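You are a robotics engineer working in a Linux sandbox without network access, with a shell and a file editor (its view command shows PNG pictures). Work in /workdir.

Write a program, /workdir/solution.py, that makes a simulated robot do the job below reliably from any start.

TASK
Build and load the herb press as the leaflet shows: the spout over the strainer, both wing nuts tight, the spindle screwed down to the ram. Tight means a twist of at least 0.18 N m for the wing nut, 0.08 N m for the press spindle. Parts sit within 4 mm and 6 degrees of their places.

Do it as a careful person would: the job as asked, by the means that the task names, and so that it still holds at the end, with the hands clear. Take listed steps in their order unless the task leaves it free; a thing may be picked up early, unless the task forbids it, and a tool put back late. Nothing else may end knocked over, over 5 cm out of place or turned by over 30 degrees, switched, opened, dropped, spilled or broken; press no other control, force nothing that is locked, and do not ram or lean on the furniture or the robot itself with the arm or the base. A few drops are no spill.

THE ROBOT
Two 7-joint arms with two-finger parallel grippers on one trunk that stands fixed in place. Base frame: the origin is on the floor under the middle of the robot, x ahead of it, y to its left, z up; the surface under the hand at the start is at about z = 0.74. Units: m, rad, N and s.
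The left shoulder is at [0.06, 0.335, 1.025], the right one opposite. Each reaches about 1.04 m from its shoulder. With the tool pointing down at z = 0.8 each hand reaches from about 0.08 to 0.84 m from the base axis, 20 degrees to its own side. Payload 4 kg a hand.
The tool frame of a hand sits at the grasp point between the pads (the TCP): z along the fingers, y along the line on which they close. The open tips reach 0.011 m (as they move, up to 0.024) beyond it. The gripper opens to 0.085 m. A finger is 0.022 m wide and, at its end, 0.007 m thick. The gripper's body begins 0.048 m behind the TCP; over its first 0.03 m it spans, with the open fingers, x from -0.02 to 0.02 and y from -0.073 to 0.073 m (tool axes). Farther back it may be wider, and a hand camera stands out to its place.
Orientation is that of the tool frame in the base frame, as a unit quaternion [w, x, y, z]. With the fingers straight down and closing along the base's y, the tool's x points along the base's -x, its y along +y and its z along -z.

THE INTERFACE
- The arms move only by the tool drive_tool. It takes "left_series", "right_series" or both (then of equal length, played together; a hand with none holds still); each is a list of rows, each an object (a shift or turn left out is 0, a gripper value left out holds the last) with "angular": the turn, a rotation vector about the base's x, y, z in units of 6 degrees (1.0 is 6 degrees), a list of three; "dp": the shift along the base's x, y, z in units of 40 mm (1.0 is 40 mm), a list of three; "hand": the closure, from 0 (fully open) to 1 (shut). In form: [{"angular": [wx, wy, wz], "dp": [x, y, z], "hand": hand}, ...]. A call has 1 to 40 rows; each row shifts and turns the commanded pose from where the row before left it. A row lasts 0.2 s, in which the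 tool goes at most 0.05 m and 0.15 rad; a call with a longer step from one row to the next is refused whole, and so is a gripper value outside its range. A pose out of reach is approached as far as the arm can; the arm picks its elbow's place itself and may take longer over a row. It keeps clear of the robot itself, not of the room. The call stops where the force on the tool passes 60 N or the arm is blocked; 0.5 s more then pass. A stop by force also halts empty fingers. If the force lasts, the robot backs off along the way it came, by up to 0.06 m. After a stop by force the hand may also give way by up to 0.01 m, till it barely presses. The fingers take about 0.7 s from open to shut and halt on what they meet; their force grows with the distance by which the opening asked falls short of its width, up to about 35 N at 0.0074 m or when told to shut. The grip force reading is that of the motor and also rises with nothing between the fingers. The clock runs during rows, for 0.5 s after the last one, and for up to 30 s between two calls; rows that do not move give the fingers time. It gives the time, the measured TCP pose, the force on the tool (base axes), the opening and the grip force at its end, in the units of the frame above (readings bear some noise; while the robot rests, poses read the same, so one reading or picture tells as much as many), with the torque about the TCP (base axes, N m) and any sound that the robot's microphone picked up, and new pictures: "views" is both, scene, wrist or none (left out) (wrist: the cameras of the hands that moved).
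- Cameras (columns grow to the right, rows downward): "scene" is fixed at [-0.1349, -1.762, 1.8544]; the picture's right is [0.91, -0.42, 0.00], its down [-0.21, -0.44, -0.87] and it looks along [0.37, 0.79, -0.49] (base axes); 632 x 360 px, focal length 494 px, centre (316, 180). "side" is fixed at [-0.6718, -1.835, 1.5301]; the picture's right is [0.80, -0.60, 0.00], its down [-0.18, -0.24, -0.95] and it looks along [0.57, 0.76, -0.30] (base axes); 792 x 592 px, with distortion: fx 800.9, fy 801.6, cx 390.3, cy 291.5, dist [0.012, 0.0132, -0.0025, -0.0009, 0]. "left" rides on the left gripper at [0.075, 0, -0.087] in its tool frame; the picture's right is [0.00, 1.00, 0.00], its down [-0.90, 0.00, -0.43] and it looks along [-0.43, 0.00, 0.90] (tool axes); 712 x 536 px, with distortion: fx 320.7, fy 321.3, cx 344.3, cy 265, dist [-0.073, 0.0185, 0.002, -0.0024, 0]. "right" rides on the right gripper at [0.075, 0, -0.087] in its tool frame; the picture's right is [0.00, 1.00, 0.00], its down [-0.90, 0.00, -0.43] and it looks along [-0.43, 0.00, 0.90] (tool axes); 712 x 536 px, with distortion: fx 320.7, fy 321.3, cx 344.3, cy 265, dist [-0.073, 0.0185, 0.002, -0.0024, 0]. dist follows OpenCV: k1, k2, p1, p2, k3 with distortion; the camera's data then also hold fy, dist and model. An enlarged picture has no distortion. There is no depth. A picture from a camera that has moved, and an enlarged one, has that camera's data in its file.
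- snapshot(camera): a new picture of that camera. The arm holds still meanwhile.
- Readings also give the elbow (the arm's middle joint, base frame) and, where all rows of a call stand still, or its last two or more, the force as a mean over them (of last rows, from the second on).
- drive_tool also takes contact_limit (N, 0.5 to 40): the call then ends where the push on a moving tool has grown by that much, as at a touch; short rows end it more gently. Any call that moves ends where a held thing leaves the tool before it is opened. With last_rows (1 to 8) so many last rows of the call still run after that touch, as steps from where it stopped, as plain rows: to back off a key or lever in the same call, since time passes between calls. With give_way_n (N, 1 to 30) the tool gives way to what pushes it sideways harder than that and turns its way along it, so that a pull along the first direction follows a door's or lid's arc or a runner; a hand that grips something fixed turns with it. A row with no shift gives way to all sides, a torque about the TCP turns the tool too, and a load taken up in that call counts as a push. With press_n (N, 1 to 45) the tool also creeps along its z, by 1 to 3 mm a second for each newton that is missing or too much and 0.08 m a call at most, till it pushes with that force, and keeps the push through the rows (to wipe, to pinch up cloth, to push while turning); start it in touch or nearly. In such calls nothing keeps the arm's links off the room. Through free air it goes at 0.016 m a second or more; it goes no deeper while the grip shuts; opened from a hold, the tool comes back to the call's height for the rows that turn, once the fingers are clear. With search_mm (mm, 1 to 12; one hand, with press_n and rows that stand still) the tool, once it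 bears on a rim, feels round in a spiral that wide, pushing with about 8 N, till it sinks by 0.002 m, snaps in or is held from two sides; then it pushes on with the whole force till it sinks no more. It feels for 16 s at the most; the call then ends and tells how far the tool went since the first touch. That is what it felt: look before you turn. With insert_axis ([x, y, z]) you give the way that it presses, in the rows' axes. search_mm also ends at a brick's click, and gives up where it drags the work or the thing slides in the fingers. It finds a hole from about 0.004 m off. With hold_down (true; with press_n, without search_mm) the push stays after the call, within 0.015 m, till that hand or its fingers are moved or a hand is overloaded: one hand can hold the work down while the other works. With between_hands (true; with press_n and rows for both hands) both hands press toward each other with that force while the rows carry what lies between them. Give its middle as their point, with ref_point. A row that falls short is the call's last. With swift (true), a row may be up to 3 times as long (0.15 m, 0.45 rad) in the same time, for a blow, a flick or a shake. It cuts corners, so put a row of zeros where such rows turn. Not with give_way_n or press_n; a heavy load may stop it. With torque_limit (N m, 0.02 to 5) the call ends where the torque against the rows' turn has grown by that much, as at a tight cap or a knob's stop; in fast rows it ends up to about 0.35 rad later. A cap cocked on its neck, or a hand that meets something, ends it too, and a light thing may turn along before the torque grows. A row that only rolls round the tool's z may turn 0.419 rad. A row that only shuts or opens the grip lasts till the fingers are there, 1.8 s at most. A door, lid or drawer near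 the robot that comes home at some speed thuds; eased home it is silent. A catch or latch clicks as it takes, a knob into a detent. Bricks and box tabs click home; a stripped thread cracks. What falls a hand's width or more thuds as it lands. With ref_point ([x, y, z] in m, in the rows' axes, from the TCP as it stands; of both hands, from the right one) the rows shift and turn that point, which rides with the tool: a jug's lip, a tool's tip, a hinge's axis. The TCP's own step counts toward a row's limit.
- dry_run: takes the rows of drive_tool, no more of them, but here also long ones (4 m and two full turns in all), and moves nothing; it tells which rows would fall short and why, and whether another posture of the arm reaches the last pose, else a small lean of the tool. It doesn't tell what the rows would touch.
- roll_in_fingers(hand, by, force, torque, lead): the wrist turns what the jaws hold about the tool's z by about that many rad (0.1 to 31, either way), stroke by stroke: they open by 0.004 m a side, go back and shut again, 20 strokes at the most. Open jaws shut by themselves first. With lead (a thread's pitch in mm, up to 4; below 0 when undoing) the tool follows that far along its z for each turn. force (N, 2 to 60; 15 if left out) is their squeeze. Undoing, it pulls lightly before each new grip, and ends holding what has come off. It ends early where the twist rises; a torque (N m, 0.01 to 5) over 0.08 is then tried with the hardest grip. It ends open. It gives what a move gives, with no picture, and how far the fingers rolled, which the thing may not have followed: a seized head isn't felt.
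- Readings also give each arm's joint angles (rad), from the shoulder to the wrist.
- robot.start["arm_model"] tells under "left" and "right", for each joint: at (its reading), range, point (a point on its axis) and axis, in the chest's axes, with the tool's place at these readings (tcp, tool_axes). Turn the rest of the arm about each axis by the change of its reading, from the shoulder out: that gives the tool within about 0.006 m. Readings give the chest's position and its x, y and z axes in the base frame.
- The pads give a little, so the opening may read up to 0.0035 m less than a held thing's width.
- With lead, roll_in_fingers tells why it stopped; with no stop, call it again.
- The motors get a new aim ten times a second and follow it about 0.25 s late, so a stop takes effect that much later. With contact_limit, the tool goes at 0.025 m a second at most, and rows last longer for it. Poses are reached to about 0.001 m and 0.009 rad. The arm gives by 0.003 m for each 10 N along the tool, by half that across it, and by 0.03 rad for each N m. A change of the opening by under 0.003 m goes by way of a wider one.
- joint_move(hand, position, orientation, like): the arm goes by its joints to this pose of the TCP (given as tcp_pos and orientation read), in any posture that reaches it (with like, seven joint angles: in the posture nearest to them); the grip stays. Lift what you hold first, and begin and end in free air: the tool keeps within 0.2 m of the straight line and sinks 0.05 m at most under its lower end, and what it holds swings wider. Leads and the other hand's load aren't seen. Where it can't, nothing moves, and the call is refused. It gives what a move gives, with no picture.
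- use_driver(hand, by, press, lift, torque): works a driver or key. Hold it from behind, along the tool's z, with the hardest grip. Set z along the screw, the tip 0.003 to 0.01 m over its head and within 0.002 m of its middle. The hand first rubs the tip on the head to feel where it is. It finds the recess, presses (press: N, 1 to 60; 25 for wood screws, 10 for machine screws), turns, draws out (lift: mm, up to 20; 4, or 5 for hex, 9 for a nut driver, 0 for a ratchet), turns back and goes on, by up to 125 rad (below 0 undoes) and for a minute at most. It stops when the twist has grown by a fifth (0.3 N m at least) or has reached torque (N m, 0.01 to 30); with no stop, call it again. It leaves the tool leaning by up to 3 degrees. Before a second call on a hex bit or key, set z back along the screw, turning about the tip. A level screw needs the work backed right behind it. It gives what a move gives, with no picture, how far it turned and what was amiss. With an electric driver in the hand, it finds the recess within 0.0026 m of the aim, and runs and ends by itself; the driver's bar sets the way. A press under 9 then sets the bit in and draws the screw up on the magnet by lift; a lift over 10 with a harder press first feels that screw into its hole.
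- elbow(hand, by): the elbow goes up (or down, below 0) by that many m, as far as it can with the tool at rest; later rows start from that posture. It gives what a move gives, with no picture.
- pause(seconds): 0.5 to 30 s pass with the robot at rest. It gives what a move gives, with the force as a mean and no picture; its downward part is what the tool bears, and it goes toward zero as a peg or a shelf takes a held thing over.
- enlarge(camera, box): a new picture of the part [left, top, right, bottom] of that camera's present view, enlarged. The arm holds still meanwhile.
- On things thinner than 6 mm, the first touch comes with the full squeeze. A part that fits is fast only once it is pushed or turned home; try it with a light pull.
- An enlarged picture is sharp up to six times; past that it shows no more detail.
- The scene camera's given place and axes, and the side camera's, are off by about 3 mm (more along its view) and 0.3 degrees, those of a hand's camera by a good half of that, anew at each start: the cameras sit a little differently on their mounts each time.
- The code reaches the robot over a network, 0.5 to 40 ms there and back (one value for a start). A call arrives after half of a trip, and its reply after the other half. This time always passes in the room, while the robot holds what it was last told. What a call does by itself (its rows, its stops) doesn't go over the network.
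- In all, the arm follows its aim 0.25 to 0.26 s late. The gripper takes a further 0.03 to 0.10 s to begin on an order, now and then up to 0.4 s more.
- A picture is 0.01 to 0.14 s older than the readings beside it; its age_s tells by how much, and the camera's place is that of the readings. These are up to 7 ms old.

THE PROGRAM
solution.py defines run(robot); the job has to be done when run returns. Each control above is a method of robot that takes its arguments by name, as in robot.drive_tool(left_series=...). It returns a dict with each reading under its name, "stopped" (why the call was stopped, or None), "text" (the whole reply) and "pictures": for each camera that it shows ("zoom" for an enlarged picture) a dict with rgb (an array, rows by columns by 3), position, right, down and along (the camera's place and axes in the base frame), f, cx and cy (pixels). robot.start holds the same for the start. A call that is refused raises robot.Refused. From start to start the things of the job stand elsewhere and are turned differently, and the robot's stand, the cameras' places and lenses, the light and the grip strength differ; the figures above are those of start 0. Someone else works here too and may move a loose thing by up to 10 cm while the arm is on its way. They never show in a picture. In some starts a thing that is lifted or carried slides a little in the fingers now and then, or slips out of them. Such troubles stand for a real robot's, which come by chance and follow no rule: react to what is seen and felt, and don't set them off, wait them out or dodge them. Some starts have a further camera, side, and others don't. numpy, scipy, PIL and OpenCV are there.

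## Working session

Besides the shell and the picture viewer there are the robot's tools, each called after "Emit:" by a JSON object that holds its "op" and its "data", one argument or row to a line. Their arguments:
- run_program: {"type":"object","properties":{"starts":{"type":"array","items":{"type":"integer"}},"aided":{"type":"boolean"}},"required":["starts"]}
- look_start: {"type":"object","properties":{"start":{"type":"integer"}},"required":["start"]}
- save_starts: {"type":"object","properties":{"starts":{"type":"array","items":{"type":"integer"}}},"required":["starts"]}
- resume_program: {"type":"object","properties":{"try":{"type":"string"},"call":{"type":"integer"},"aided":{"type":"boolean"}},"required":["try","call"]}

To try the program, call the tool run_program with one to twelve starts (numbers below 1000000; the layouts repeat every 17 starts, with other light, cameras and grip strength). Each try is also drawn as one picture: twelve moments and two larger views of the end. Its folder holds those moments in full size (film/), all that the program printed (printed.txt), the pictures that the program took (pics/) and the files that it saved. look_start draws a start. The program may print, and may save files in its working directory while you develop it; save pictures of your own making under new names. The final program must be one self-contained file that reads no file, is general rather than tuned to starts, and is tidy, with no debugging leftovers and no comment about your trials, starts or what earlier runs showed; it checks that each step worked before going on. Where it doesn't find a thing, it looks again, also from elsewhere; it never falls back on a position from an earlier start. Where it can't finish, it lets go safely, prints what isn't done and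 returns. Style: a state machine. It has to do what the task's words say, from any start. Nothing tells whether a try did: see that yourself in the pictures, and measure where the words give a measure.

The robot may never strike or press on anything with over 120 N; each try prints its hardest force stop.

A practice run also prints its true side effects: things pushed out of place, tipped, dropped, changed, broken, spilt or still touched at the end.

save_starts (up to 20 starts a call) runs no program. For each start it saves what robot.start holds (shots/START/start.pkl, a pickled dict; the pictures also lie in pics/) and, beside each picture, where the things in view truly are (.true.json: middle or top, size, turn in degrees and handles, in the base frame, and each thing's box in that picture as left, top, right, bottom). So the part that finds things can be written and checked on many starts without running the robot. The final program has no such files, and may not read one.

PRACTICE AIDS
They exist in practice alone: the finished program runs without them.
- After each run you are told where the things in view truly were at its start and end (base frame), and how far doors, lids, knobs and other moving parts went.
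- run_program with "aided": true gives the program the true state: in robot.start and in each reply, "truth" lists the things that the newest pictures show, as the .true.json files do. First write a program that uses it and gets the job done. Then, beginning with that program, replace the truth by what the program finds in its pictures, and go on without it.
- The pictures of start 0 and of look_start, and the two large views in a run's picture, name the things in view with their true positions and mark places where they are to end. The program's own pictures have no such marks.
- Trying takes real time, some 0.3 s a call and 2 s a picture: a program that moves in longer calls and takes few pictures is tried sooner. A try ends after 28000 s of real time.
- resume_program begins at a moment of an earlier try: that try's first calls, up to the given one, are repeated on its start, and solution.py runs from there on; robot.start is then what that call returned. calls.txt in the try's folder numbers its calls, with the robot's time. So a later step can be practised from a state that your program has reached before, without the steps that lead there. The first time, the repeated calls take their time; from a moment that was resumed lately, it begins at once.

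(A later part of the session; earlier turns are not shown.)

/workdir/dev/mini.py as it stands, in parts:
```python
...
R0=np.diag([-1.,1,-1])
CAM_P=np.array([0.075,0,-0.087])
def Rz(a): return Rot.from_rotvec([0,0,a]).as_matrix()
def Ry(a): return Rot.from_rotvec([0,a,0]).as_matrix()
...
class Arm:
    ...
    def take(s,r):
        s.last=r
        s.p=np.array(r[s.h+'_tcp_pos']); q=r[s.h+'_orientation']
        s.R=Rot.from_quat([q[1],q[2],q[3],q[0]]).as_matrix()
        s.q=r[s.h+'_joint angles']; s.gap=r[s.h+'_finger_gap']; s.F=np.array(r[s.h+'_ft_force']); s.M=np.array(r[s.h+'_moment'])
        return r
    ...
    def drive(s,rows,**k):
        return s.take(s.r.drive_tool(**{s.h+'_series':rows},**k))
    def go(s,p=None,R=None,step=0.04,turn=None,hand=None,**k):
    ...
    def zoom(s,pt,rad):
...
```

View /workdir/view/a.png

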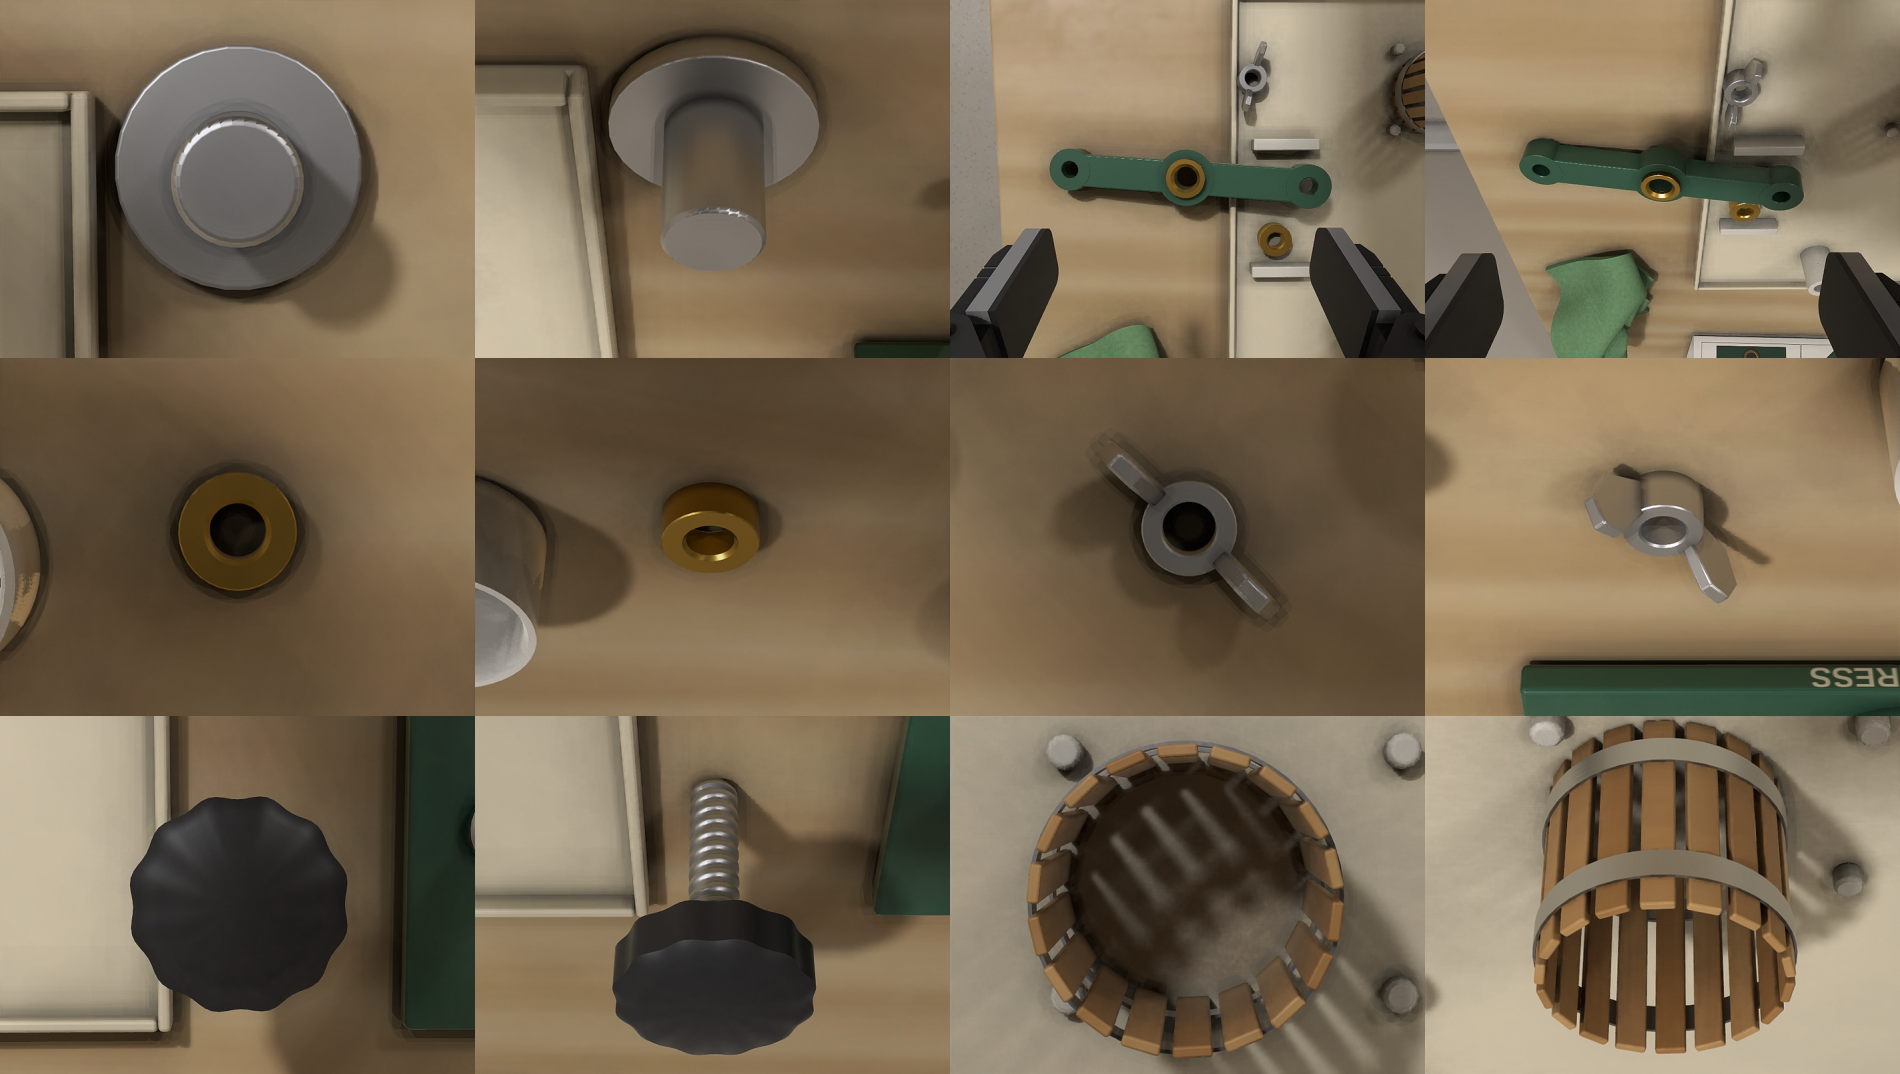

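View /workdir/view/b.png

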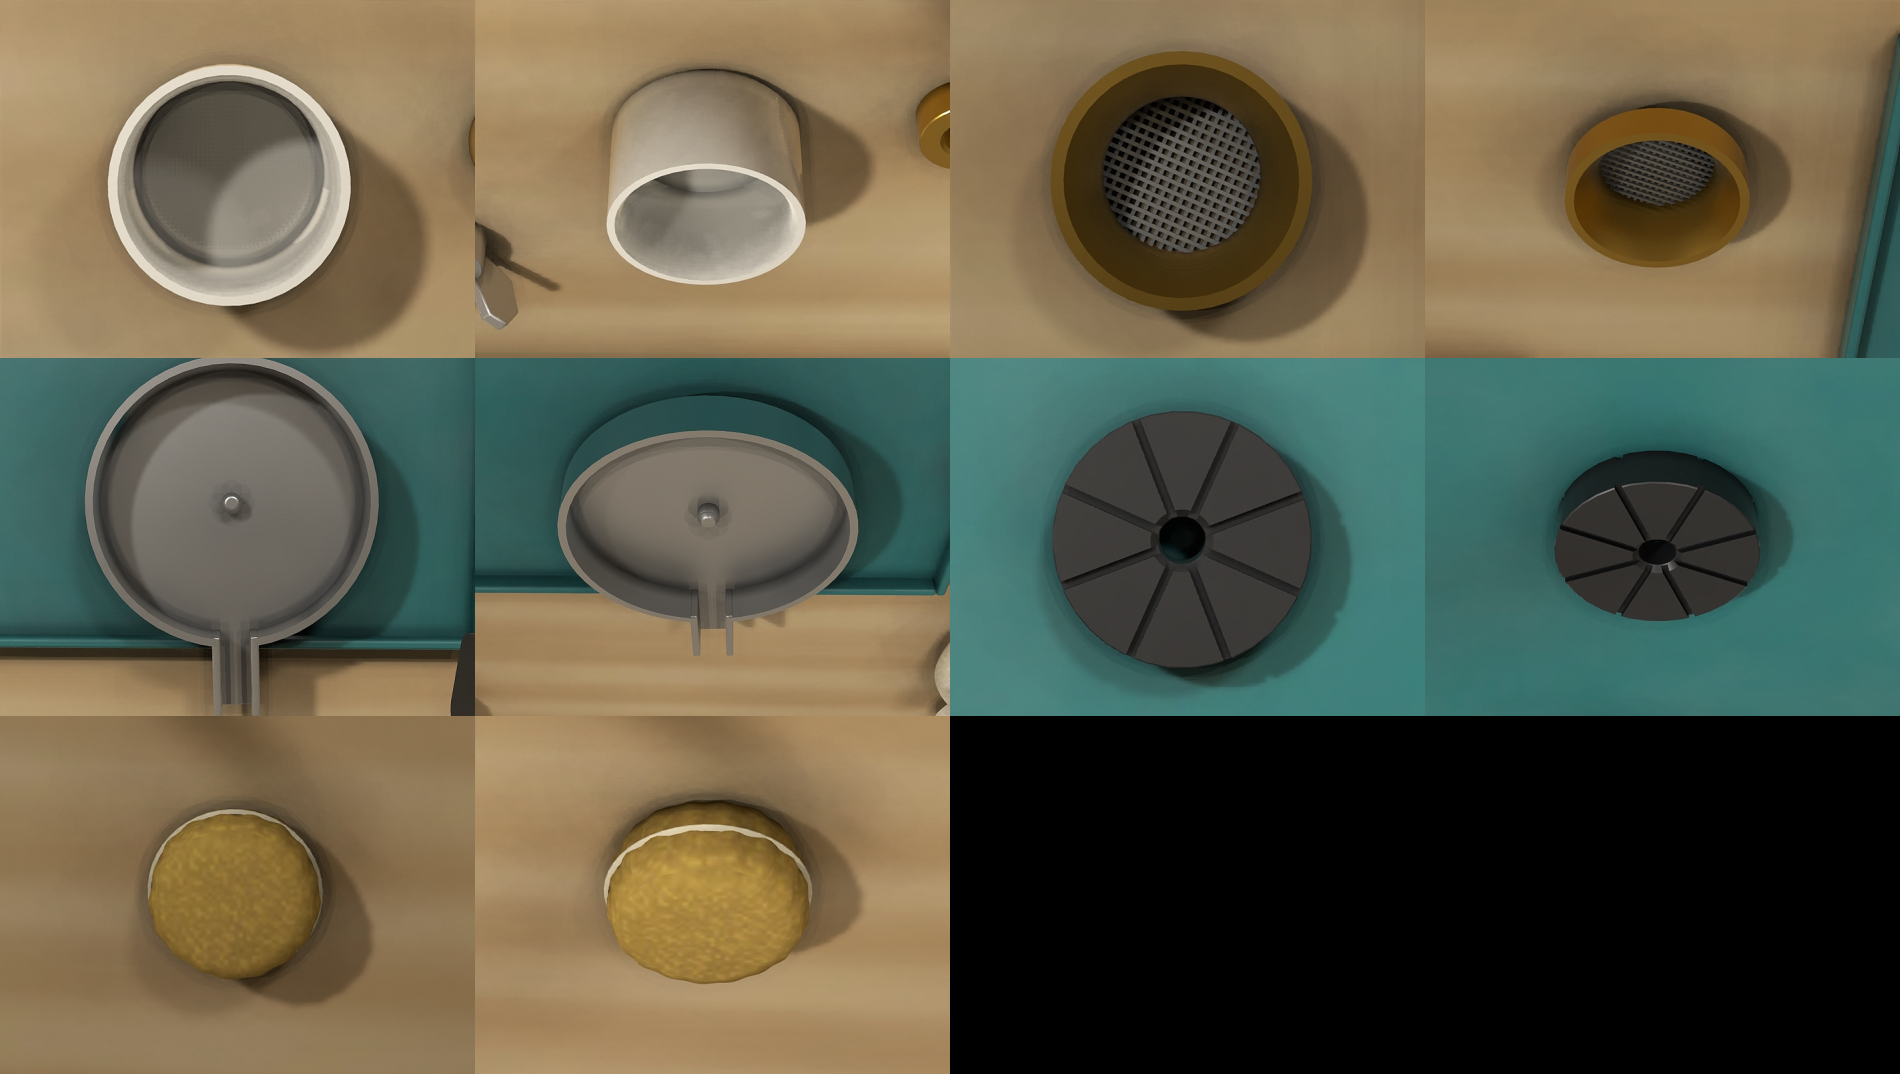

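```bash
cd /workdir; cat >> dev/mini.py <<'E'
def rodr(a,t):
    K=np.array([[0,-a[2],a[1]],[a[2],0,-a[0]],[-a[1],a[0],0]]); return np.eye(3)+math.sin(t)*K+(1-math.cos(t))*K@K
class Kin:
    def __init__(s,start,hand):
        m=start['arm_model'][hand]; C=np.array(start['chest axes']).T; c=np.array(start['chest position'])
        s.at=np.array(m['at']); s.lim=np.array(m['range']); s.pt=np.array(m['point'])@C.T+c
        s.ax=np.array(m['axis'])@C.T; s.ax/=np.linalg.norm(s.ax,axis=1)[:,None]
        s.tcp=C@np.array(m['tcp'])+c; s.Rt=C@np.array(m['tool_axes']).T; s.side=1 if hand=='left' else -1
    def fk(s,q):
        R=np.eye(3); t=np.zeros(3); P=[]; A=[]
        for i in range(7):
            P.append(R@s.pt[i]+t); A.append(R@s.ax[i])
            Q=rodr(s.ax[i],q[i]-s.at[i]); t=t+R@(s.pt[i]-Q@s.pt[i]); R=R@Q
        return R@s.tcp+t,R@s.Rt,np.array(P),np.array(A)
    def ik(s,p,R,q0=None):
        best=None
        for j7 in (2.5,0,-2.5):
            q=s.at.copy() if q0 is None else np.array(q0); q[6]=j7
            for it in range(80):
                t,Q,P,A=s.fk(q)
                e=np.r_[p-t,0.3*Rot.from_matrix(R@Q.T).as_rotvec()]
                J=np.vstack([np.cross(A,t-P).T,0.3*A.T])
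                Ji=J.T@np.linalg.inv(J@J.T+1e-4*np.eye(6))
                g=np.zeros(7); g[2]=s.at[2]-q[2]
                dq=Ji@e+(0.3*(np.eye(7)-Ji@J)@g if it<60 else 0)
                q=np.clip(q+dq/max(1,np.abs(dq).max()/0.4),s.lim[:,0]+0.03,s.lim[:,1]-0.03)
            err=np.linalg.norm(e)
            if best is None or err<best[0]-1e-4: best=(err,q)
        return best
def quat(R):
    x,y,z,w=Rot.from_matrix(R).as_quat(); return [float(w),float(x),float(y),float(z)]
def jmove(A,p,R):
    if not hasattr(A,'kin'): A.kin=Kin(A.r.start,A.h)
    e,q=A.kin.ik(np.array(p,float),R)
    try: return A.take(A.r.joint_move(hand=A.h,position=list(map(float,p)),orientation=quat(R),like=list(map(float,q))))
    except A.r.Refused as ex: print('REFUSED',p,e,ex)
E
cat > dev/t2.py <<'E'
def run(robot):
    T={}
    for t in robot.start['truth']:
        T.setdefault(t['name'],[]).append(t)
    out=[]
    L,Rr=Arm(robot,'left'),Arm(robot,'right')
    def shoot(A,name,pt,rad,tilt,dist,yaw=0):
        R=Rz(math.radians(yaw))@Ry(-math.radians(tilt))@R0
        a=math.asin(0.43); al=R@np.array([-math.sin(a),0,math.cos(a)])
        p=np.array(pt)-al*dist-R@CAM_P
        if A.p[2]<1.0: A.go([A.p[0],A.p[1],1.0])
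        if not jmove(A,[p[0],p[1],max(1.0,p[2])],R): return
        if p[2]<1.0: A.go(p,R)
        z=A.zoom(pt,rad)
        out.append((name,tilt,z,A.p.copy(),A.R.copy()))
        print(name,tilt,(p-A.p).round(4),A.q)
    jmove(Rr,[0.4,-0.4,1.1],R0)
    f=np.array(T['press frame'][0]['centre']); f[2]=0
    shoot(L,'frame',f+[0,0,0.78],0.13,-10,0.4)
    shoot(L,'ring',f+[-0.04,0,0.755],0.04,-10,0.3)
    shoot(L,'frame',f+[0,0,0.83],0.13,35,0.4)
    shoot(L,'post',f+[0.025,0.08,0.915],0.025,-10,0.22)
    shoot(L,'post',f+[0.025,0.08,0.915],0.03,50,0.28,-30)
    shoot(L,'ped',f+[0.0,0.0,0.77],0.06,35,0.33,-30)
    shoot(L,'pan',T['drip pan'][0]['centre'],0.06,45,0.33,50)
    shoot(L,'strainer',T['brass strainer'][0]['centre'],0.03,45,0.36,-80)
    shoot(L,'bag',T['herb bag'][0]['centre'],0.03,48,0.33,0)
    L.go([L.p[0],L.p[1],1.05]); jmove(L,[0.4,0.4,1.1],R0)
    shoot(Rr,'nut',T['wing nut'][0]['centre'],0.03,45,0.36,100)
    shoot(Rr,'spindle',T['press spindle'][0]['centre'],0.05,45,0.33,20)
    shoot(Rr,'beam',T['press beam'][0]['centre'],0.08,0,0.25,0)
    shoot(Rr,'tray',T['cream parts tray'][0]['centre'],0.16,0,0.45,0)
    Rr.go([Rr.p[0],Rr.p[1],1.05]); 
    for yaw,hand in ((0,0),(90,0),(90,1)):
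        jmove(Rr,[0.45,-0.25,1.0],Rz(math.radians(yaw))@R0)
        Rr.drive([{'hand':hand}])
        shoot(L,'gripper',Rr.p+[0,0,0.09],0.15,55,0.38,-90)
        out[-1]=out[-1]+(Rr.p.copy(),Rr.R.copy())
    pickle.dump(out,open('views.pkl','wb'))
E
cat dev/mini.py dev/t2.py > solution.py
```

```text
(no output)
```

Emit:
{"op": "run_program", "data": {
  "starts": [14],
  "aided": true
}}

```text
start 14: the program ran to its end; ended at 162 s after 61 calls; force stops 0; side effects: none; picture: runs/005_start14/film.png
truly, at the start (base frame, m): press frame middle [0.555, 0.088, 0.833], turned -90.0 degrees; oil cup middle [0.355, 0.088, 0.755], turned 4.0 degrees; brass strainer middle [0.378, 0.239, 0.749], turned -114.0 degrees; drip pan middle [0.591, 0.439, 0.757], turned 91.0 degrees; drain disc middle [0.421, 0.444, 0.75], turned 64.0 degrees; herb bag middle [0.741, 0.281, 0.752], turned 2.0 degrees; stave basket middle [0.414, -0.193, 0.772], turned 13.0 degrees; press ram middle [0.361, -0.065, 0.761], turned -108.0 degrees; press beam middle [0.472, -0.366, 0.759], turned 86.0 degrees; brass collar middle [0.349, 0.15, 0.744], turned -19.0 degrees; brass collar middle [0.518, -0.303, 0.749], turned 134.0 degrees; wing nut middle [0.397, 0.018, 0.75], turned 45.0 degrees; wing nut middle [0.405, -0.321, 0.755], turned 165.0 degrees; press spindle middle [0.599, -0.074, 0.779], turned 15.0 degrees; teal parts tray middle [0.485, 0.418, 0.746], turned -90.0 degrees; cream parts tray middle [0.495, -0.215, 0.76], turned -90.0 degrees
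truly, at the end (base frame, m): press frame middle [0.555, 0.088, 0.833], turned -90.0 degrees; oil cup middle [0.355, 0.088, 0.755], turned 4.0 degrees; brass strainer middle [0.378, 0.239, 0.749], turned -114.0 degrees; drip pan middle [0.591, 0.439, 0.757], turned 91.0 degrees; drain disc middle [0.421, 0.444, 0.75], turned 64.0 degrees; herb bag middle [0.741, 0.281, 0.752], turned 2.0 degrees; stave basket middle [0.414, -0.193, 0.772], turned 13.0 degrees; press ram middle [0.361, -0.065, 0.761], turned -108.0 degrees; press beam middle [0.472, -0.366, 0.759], turned 86.0 degrees; brass collar middle [0.349, 0.15, 0.744], turned -19.0 degrees; brass collar middle [0.518, -0.303, 0.749], turned 134.0 degrees; wing nut middle [0.397, 0.018, 0.75], turned 45.0 degrees; wing nut middle [0.405, -0.321, 0.755], turned 165.0 degrees; press spindle middle [0.599, -0.074, 0.779], turned 15.0 degrees; cream parts tray middle [0.495, -0.215, 0.76], turned -90.0 degrees; green face cloth middle [0.68, -0.425, 0.771]
frame -10 [0.0004 0.0004 0.    ] [0.22, 0.663, -0.52, 0.939, 0.202, 1.745, 2.498]
ring -10 [-0.0012  0.0005  0.0001] [0.18, 0.702, -0.522, 1.281, 0.227, 1.379, 2.464]
frame 35 [0.0005 0.0008 0.    ] [0.681, 0.038, -0.581, 2.203, 0.826, 0.88, 1.351]
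post -10 [ 0.0005 -0.0001  0.0006] [0.077, 0.787, -0.534, 0.838, 0.291, 1.747, 2.67]
post 50 [ 0.0005 -0.0007  0.0005] [-0.543, 0.021, -0.353, 2.52, -1.792, 0.527, -0.805]
ped 35 [ 0.0001 -0.0003 -0.0003] [-0.504, 0.286, -0.983, 2.522, -0.766, -0.225, -2.199]
pan 45 [0.     0.0005 0.0008] [0.361, 0.641, -0.417, 2.21, 1.375, 1.061, 0.382]
strainer 45 [-0.0005 -0.0015 -0.0006] [-1.244, 0.733, -0.405, 1.922, -0.358, 1.096, -0.627]
bag 48 [0.0003 0.0018 0.0007] [-0.279, 0.763, -0.661, 2.473, 2.588, 0.99, 0.522]
nut 45 [0.0007 0.0006 0.0002] [-0.604, 0.78, -0.579, 1.915, -0.476, 0.855, -0.908]
spindle 45 [-0.0001  0.0004 -0.0666] [-1.447, -0.297, -1.773, 2.531, 0.703, -0.335, 2.269]
beam 0 [ 0.0006 -0.0014  0.0009] [-0.567, 0.442, -0.642, 1.937, 0.346, 0.871, 2.887]
tray 0 [ 0.0001 -0.0001  0.0004] [-0.272, 0.105, -0.684, 1.667, 0.068, 1.395, 2.721]
gripper 55 [ 0.0001 -0.0001  0.0004] [-0.236, 0.272, -0.518, 1.627, -0.88, 1.161, -1.496]
gripper 55 [0.0003 0.0004 0.0001] [-0.234, 0.272, -0.518, 1.627, -0.88, 1.159, -1.497]
gripper 55 [ 0.0003  0.0002 -0.    ] [-0.234, 0.272, -0.518, 1.627, -0.88, 1.159, -1.497]
```

```bash
cd /workdir; d=$(ls -d runs/* | tail -1); cat > tools/vt.py <<'E'
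import numpy as np, cv2
def tile(ims,n,sz=(475,358)):
    ims=[cv2.resize(i,sz,interpolation=cv2.INTER_AREA) for i in ims]
    while len(ims)%n: ims.append(ims[0]*0)
    return np.vstack([np.hstack(ims[i:i+n]) for i in range(0,len(ims),n)])
def save(name,im): cv2.imwrite(f'/workdir/view/{name}.png',np.ascontiguousarray(im[:,:,::-1]))
E
python3 - $d <<'E'
import pickle, sys
sys.path.insert(0,'tools')
from vt import *
v=pickle.load(open(sys.argv[1]+'/views.pkl','rb'))
print([x[0] for x in v])
save('a',tile([x[2]['rgb'][::-1,::-1] for x in v],4))
E
```

```text
['frame', 'ring', 'frame', 'post', 'post', 'ped', 'pan', 'strainer', 'bag', 'nut', 'spindle', 'beam', 'tray', 'gripper', 'gripper', 'gripper']
```

View /workdir/view/a.png

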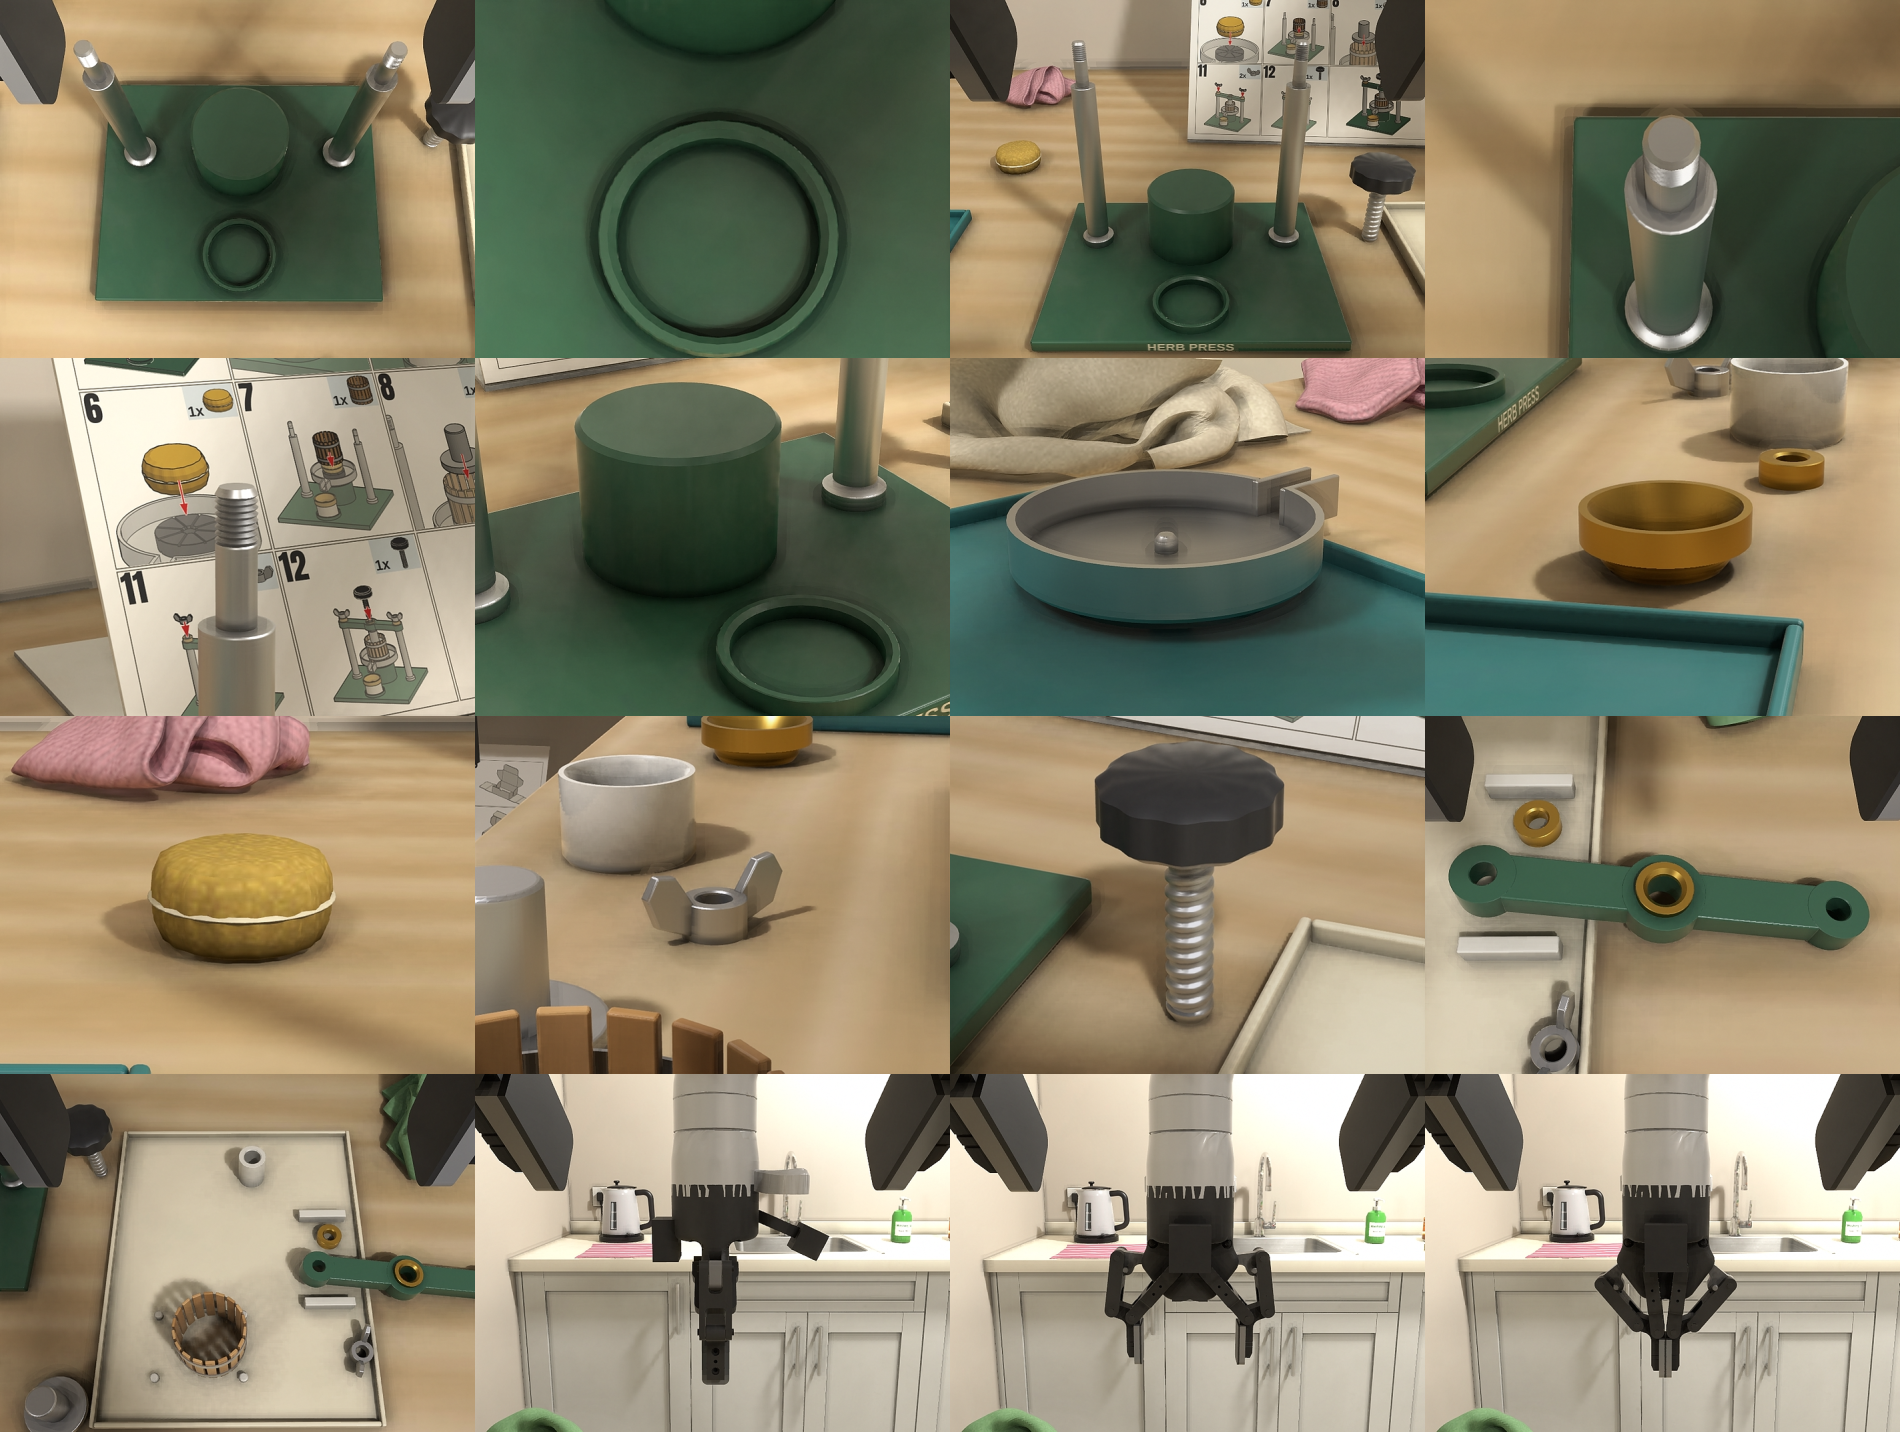

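```bash
cd /workdir; cat >> tools/vt.py <<'E'
def proj(c,P):
    v=np.asarray(P)-c['position']; z=v@c['along']; x=v@c['right']/z; y=v@c['down']/z
    if 'dist' in c:
        k1,k2,p1,p2,k3=c['dist']; r=x*x+y*y; k=1+r*(k1+r*(k2+r*k3))
        x,y=x*k+2*p1*x*y+p2*(r+2*x*x),y*k+p1*(r+2*y*y)+2*p2*x*y
    return np.stack([c['cx']+c['f']*x,c['cy']+c.get('fy',c['f'])*y],-1)
def rect(c,o,u,v,ur,vr,s=8,grid=5):
    a=np.arange(ur[0],ur[1],1/s); b=np.arange(vr[1],vr[0],-1/s)
    P=np.array(o)+a[None,:,None]*np.array(u)/1000+b[:,None,None]*np.array(v)/1000
    m=proj(c,P).astype(np.float32)
    im=cv2.remap(c['rgb'],m[...,0],m[...,1],cv2.INTER_LINEAR)
    im=(255*(im/255.)**0.7).astype(np.uint8)
    if grid:
        o2=im.copy()
        for g in range(int(np.ceil(ur[0]/grid))*grid,int(ur[1])+1,grid):
            x=int((g-ur[0])*s); cv2.line(o2,(x,0),(x,im.shape[0]),(0,0,255) if g%(2*grid) else (255,0,0),1)
        for g in range(int(np.ceil(vr[0]/grid))*grid,int(vr[1])+1,grid):
            y=int((vr[1]-g)*s); cv2.line(o2,(0,y),(im.shape[1],y),(0,0,255) if g%(2*grid) else (255,0,0),1)
        im=cv2.addWeighted(im,0.65,o2,0.35,0)
        for g in range(int(np.ceil(ur[0]/grid/2))*grid*2,int(ur[1])+1,grid*2): cv2.putText(im,str(g),(int((g-ur[0])*s)+2,12),0,0.4,(255,0,0),1)
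        for g in range(int(np.ceil(vr[0]/grid/2))*grid*2,int(vr[1])+1,grid*2): cv2.putText(im,str(g),(2,int((vr[1]-g)*s)-2),0,0.4,(255,0,0),1)
    return im
def side(c,o,ur,vr,**k):
    d=np.array(o)-c['position']; d[2]=0; d/=np.linalg.norm(d)
    return rect(c,o,[d[1],-d[0],0],[0,0,1],ur,vr,**k)
def hcat(ims):
    h=max(i.shape[0] for i in ims); return np.hstack([np.pad(i,((0,h-i.shape[0]),(0,4),(0,0))) for i in ims])
def vcat(ims):
    w=max(i.shape[1] for i in ims); return np.vstack([np.pad(i,((0,4),(0,w-i.shape[1]),(0,0))) for i in ims])
E
python3 - <<'E'
import pickle, sys
sys.path.insert(0,'tools')
from vt import *
v=pickle.load(open('runs/005_start14/views.pkl','rb'))
w=pickle.load(open('runs/004_start14/views.pkl','rb'))
r1=hcat([side(v[4][2],[0.58,0.168,0.74],(-15,15),(145,195),s=10),side(v[7][2],[0.378,0.239,0.74],(-30,30),(-10,30),s=10),
 rect(v[9][2],[0.397,0.018,0.74],[.707,.707,0],[0,0,1],(-30,30),(-5,30),s=10),side(v[10][2],[0.599,-0.074,0.74],(-30,30),(-5,90),s=6)])
r2=hcat([side(v[5][2],[0.58,0.088,0.74],(-45,45),(-10,80),s=6),side(v[6][2],[0.591-0.013,0.439,0.745],(-60,60),(-20,45),s=6),side(v[8][2],[0.741,0.281,0.74],(-30,30),(-10,35),s=10)])
save('a',vcat([r1,r2]))
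g=v[13:16]
save('b',hcat([rect(x[2],x[5],[1,0,0],[0,0,1],(-110,110),(-30,200),s=3,grid=10) for x in g]))
E
```

```text
(no output)
```

View /workdir/view/a.png

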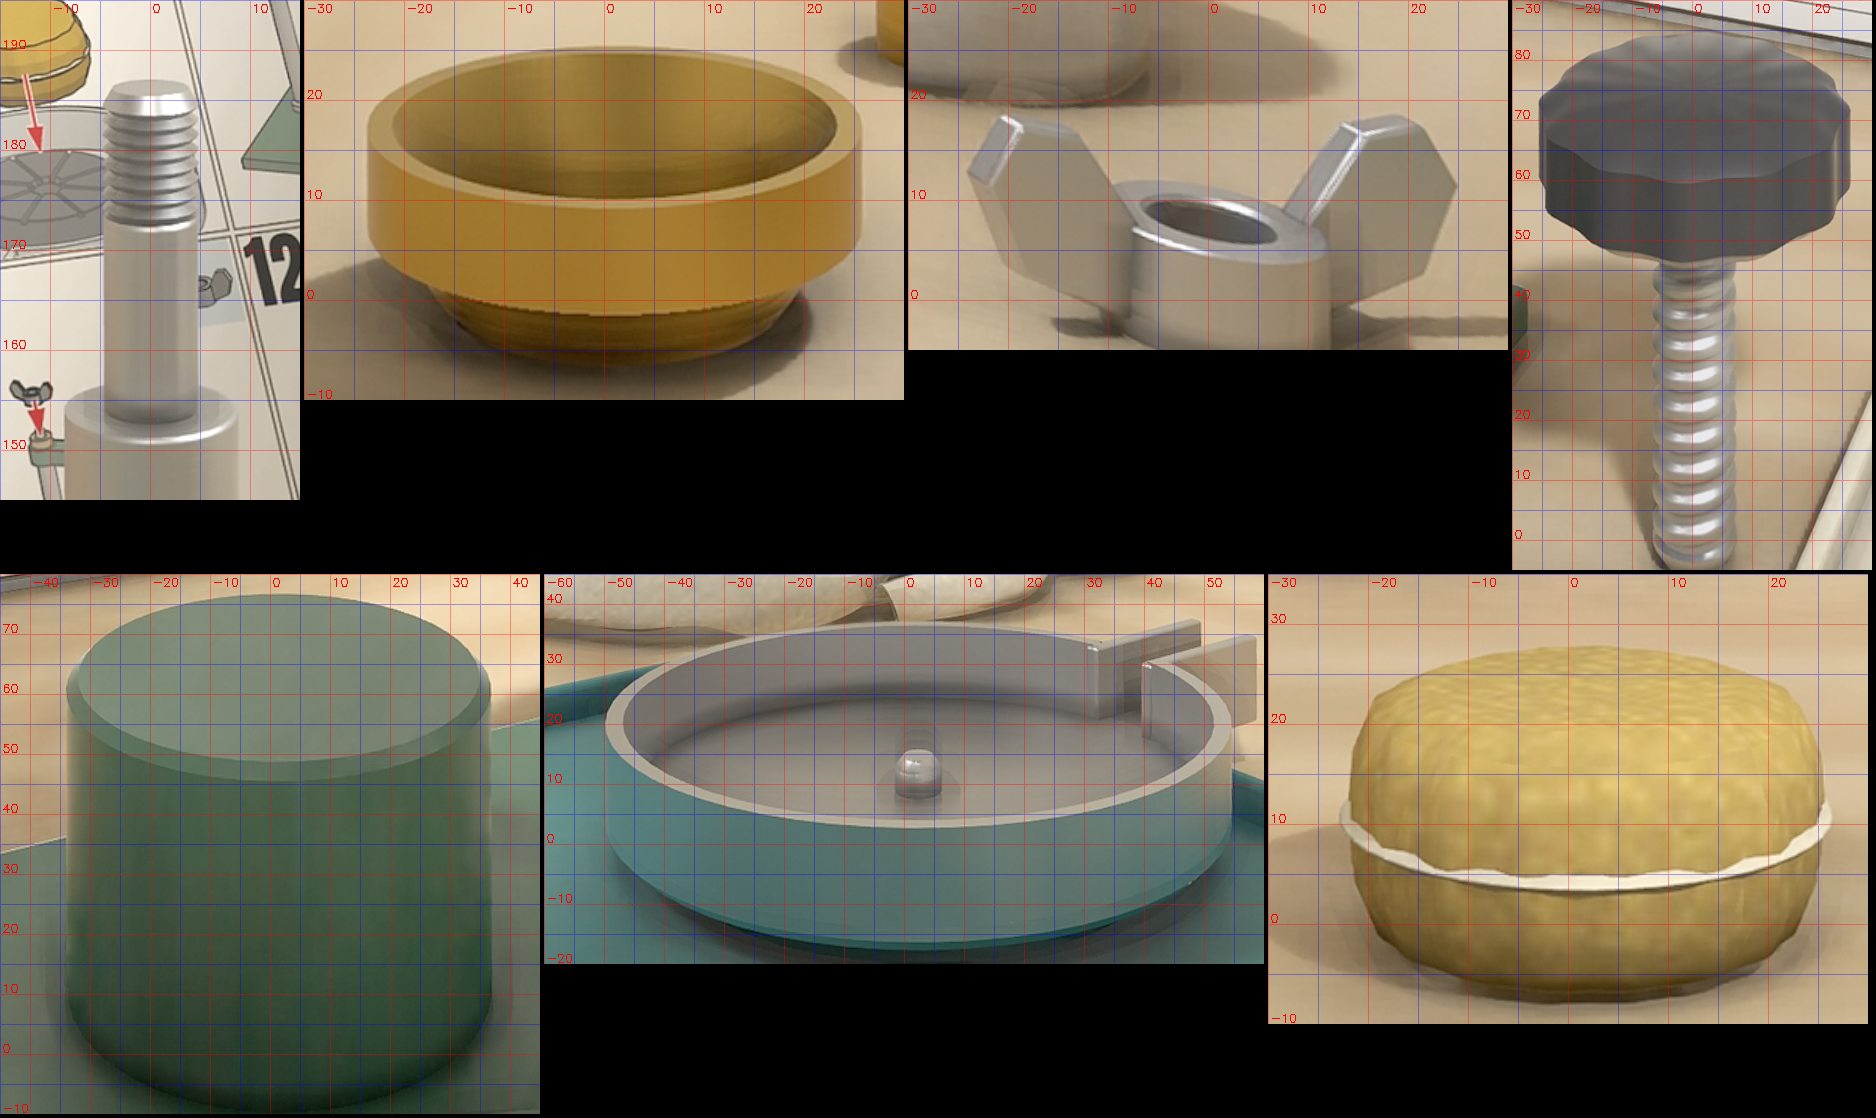

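View /workdir/view/b.png

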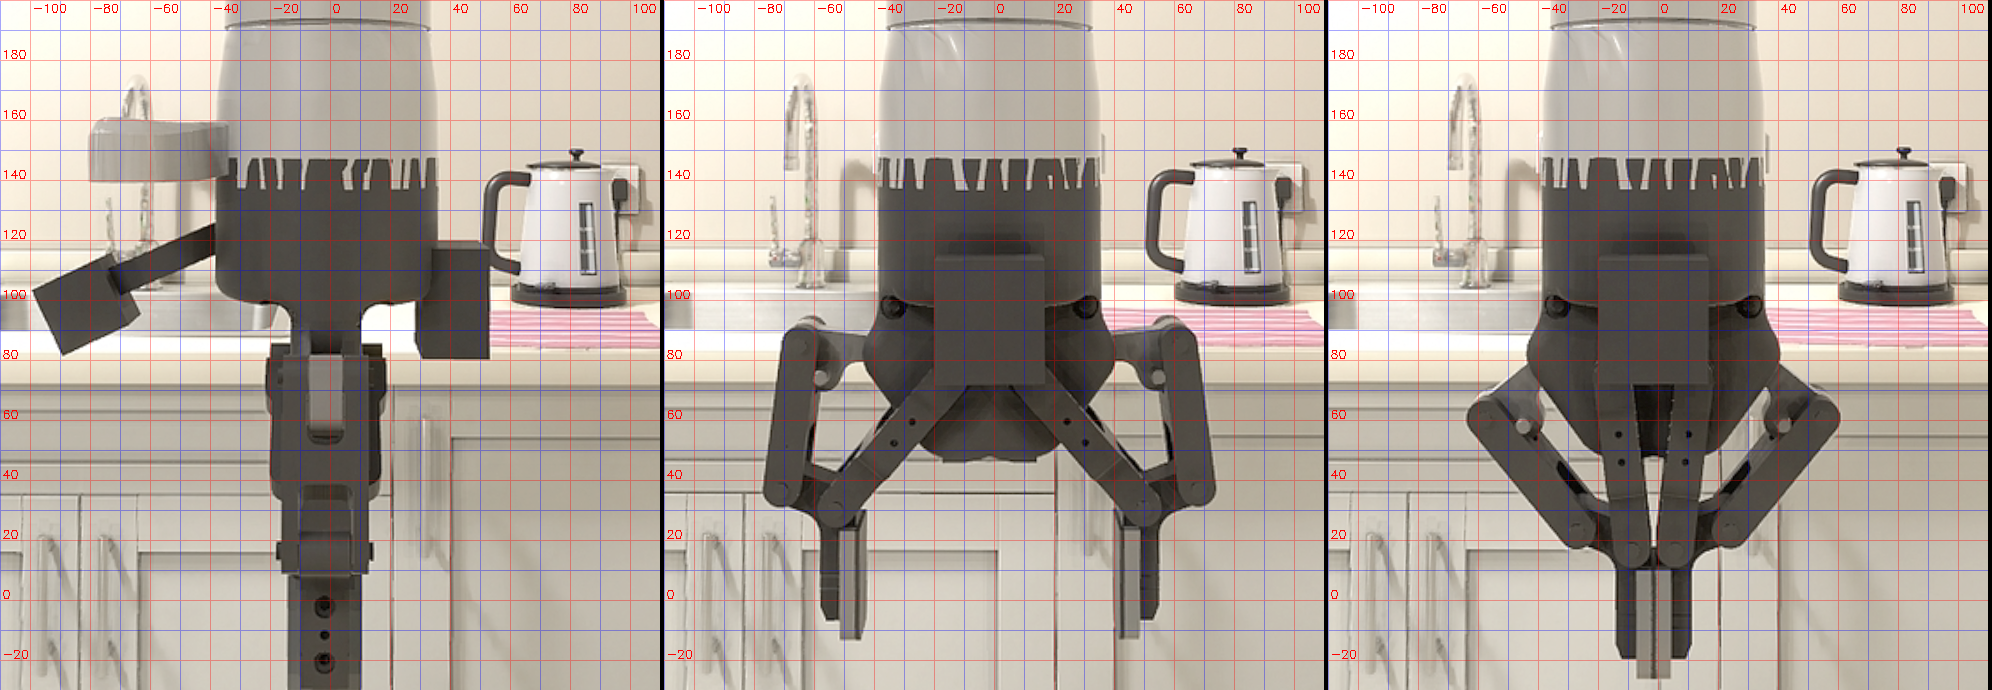

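```bash
cd /workdir; python3 - <<'E'
import pickle, sys
sys.path.insert(0,'tools')
from vt import *
v=pickle.load(open('runs/005_start14/views.pkl','rb'))
w=pickle.load(open('runs/004_start14/views.pkl','rb'))
X,Y=[1,0,0],[0,1,0]
def top(c,o,r,s): return rect(c,o,X,Y,(-r,r),(-r,r),s=s)
r1=hcat([top(w[0][2],[0.361,-0.065,0.782],16,11),top(w[4][2],[0.349,0.15,0.749],14,13),rect(w[6][2],[0.397,0.018,0.750],[.707,.707,0],[-.707,.707,0],(-26,26),(-13,13),s=13),top(w[10][2],[0.414,-0.193,0.80],32,7)])
r2=hcat([top(v[1][2],[0.515,0.088,0.758],36,6),top(w[16][2],[0.591,0.426,0.769],70,4),top(v[0][2],[0.555,0.088,0.752],115,3)])
b=np.radians(86); u=np.array([np.cos(b),np.sin(b),0])*np.cos(np.radians(5))+[0,0,np.sin(np.radians(5))]
r3=rect(v[11][2],[0.472,-0.366,0.767],u,[-np.sin(b),np.cos(b),0],(-100,100),(-22,22),s=8)
save('a',vcat([r1,r2,r3]))
E
```

```text
(no output)
```

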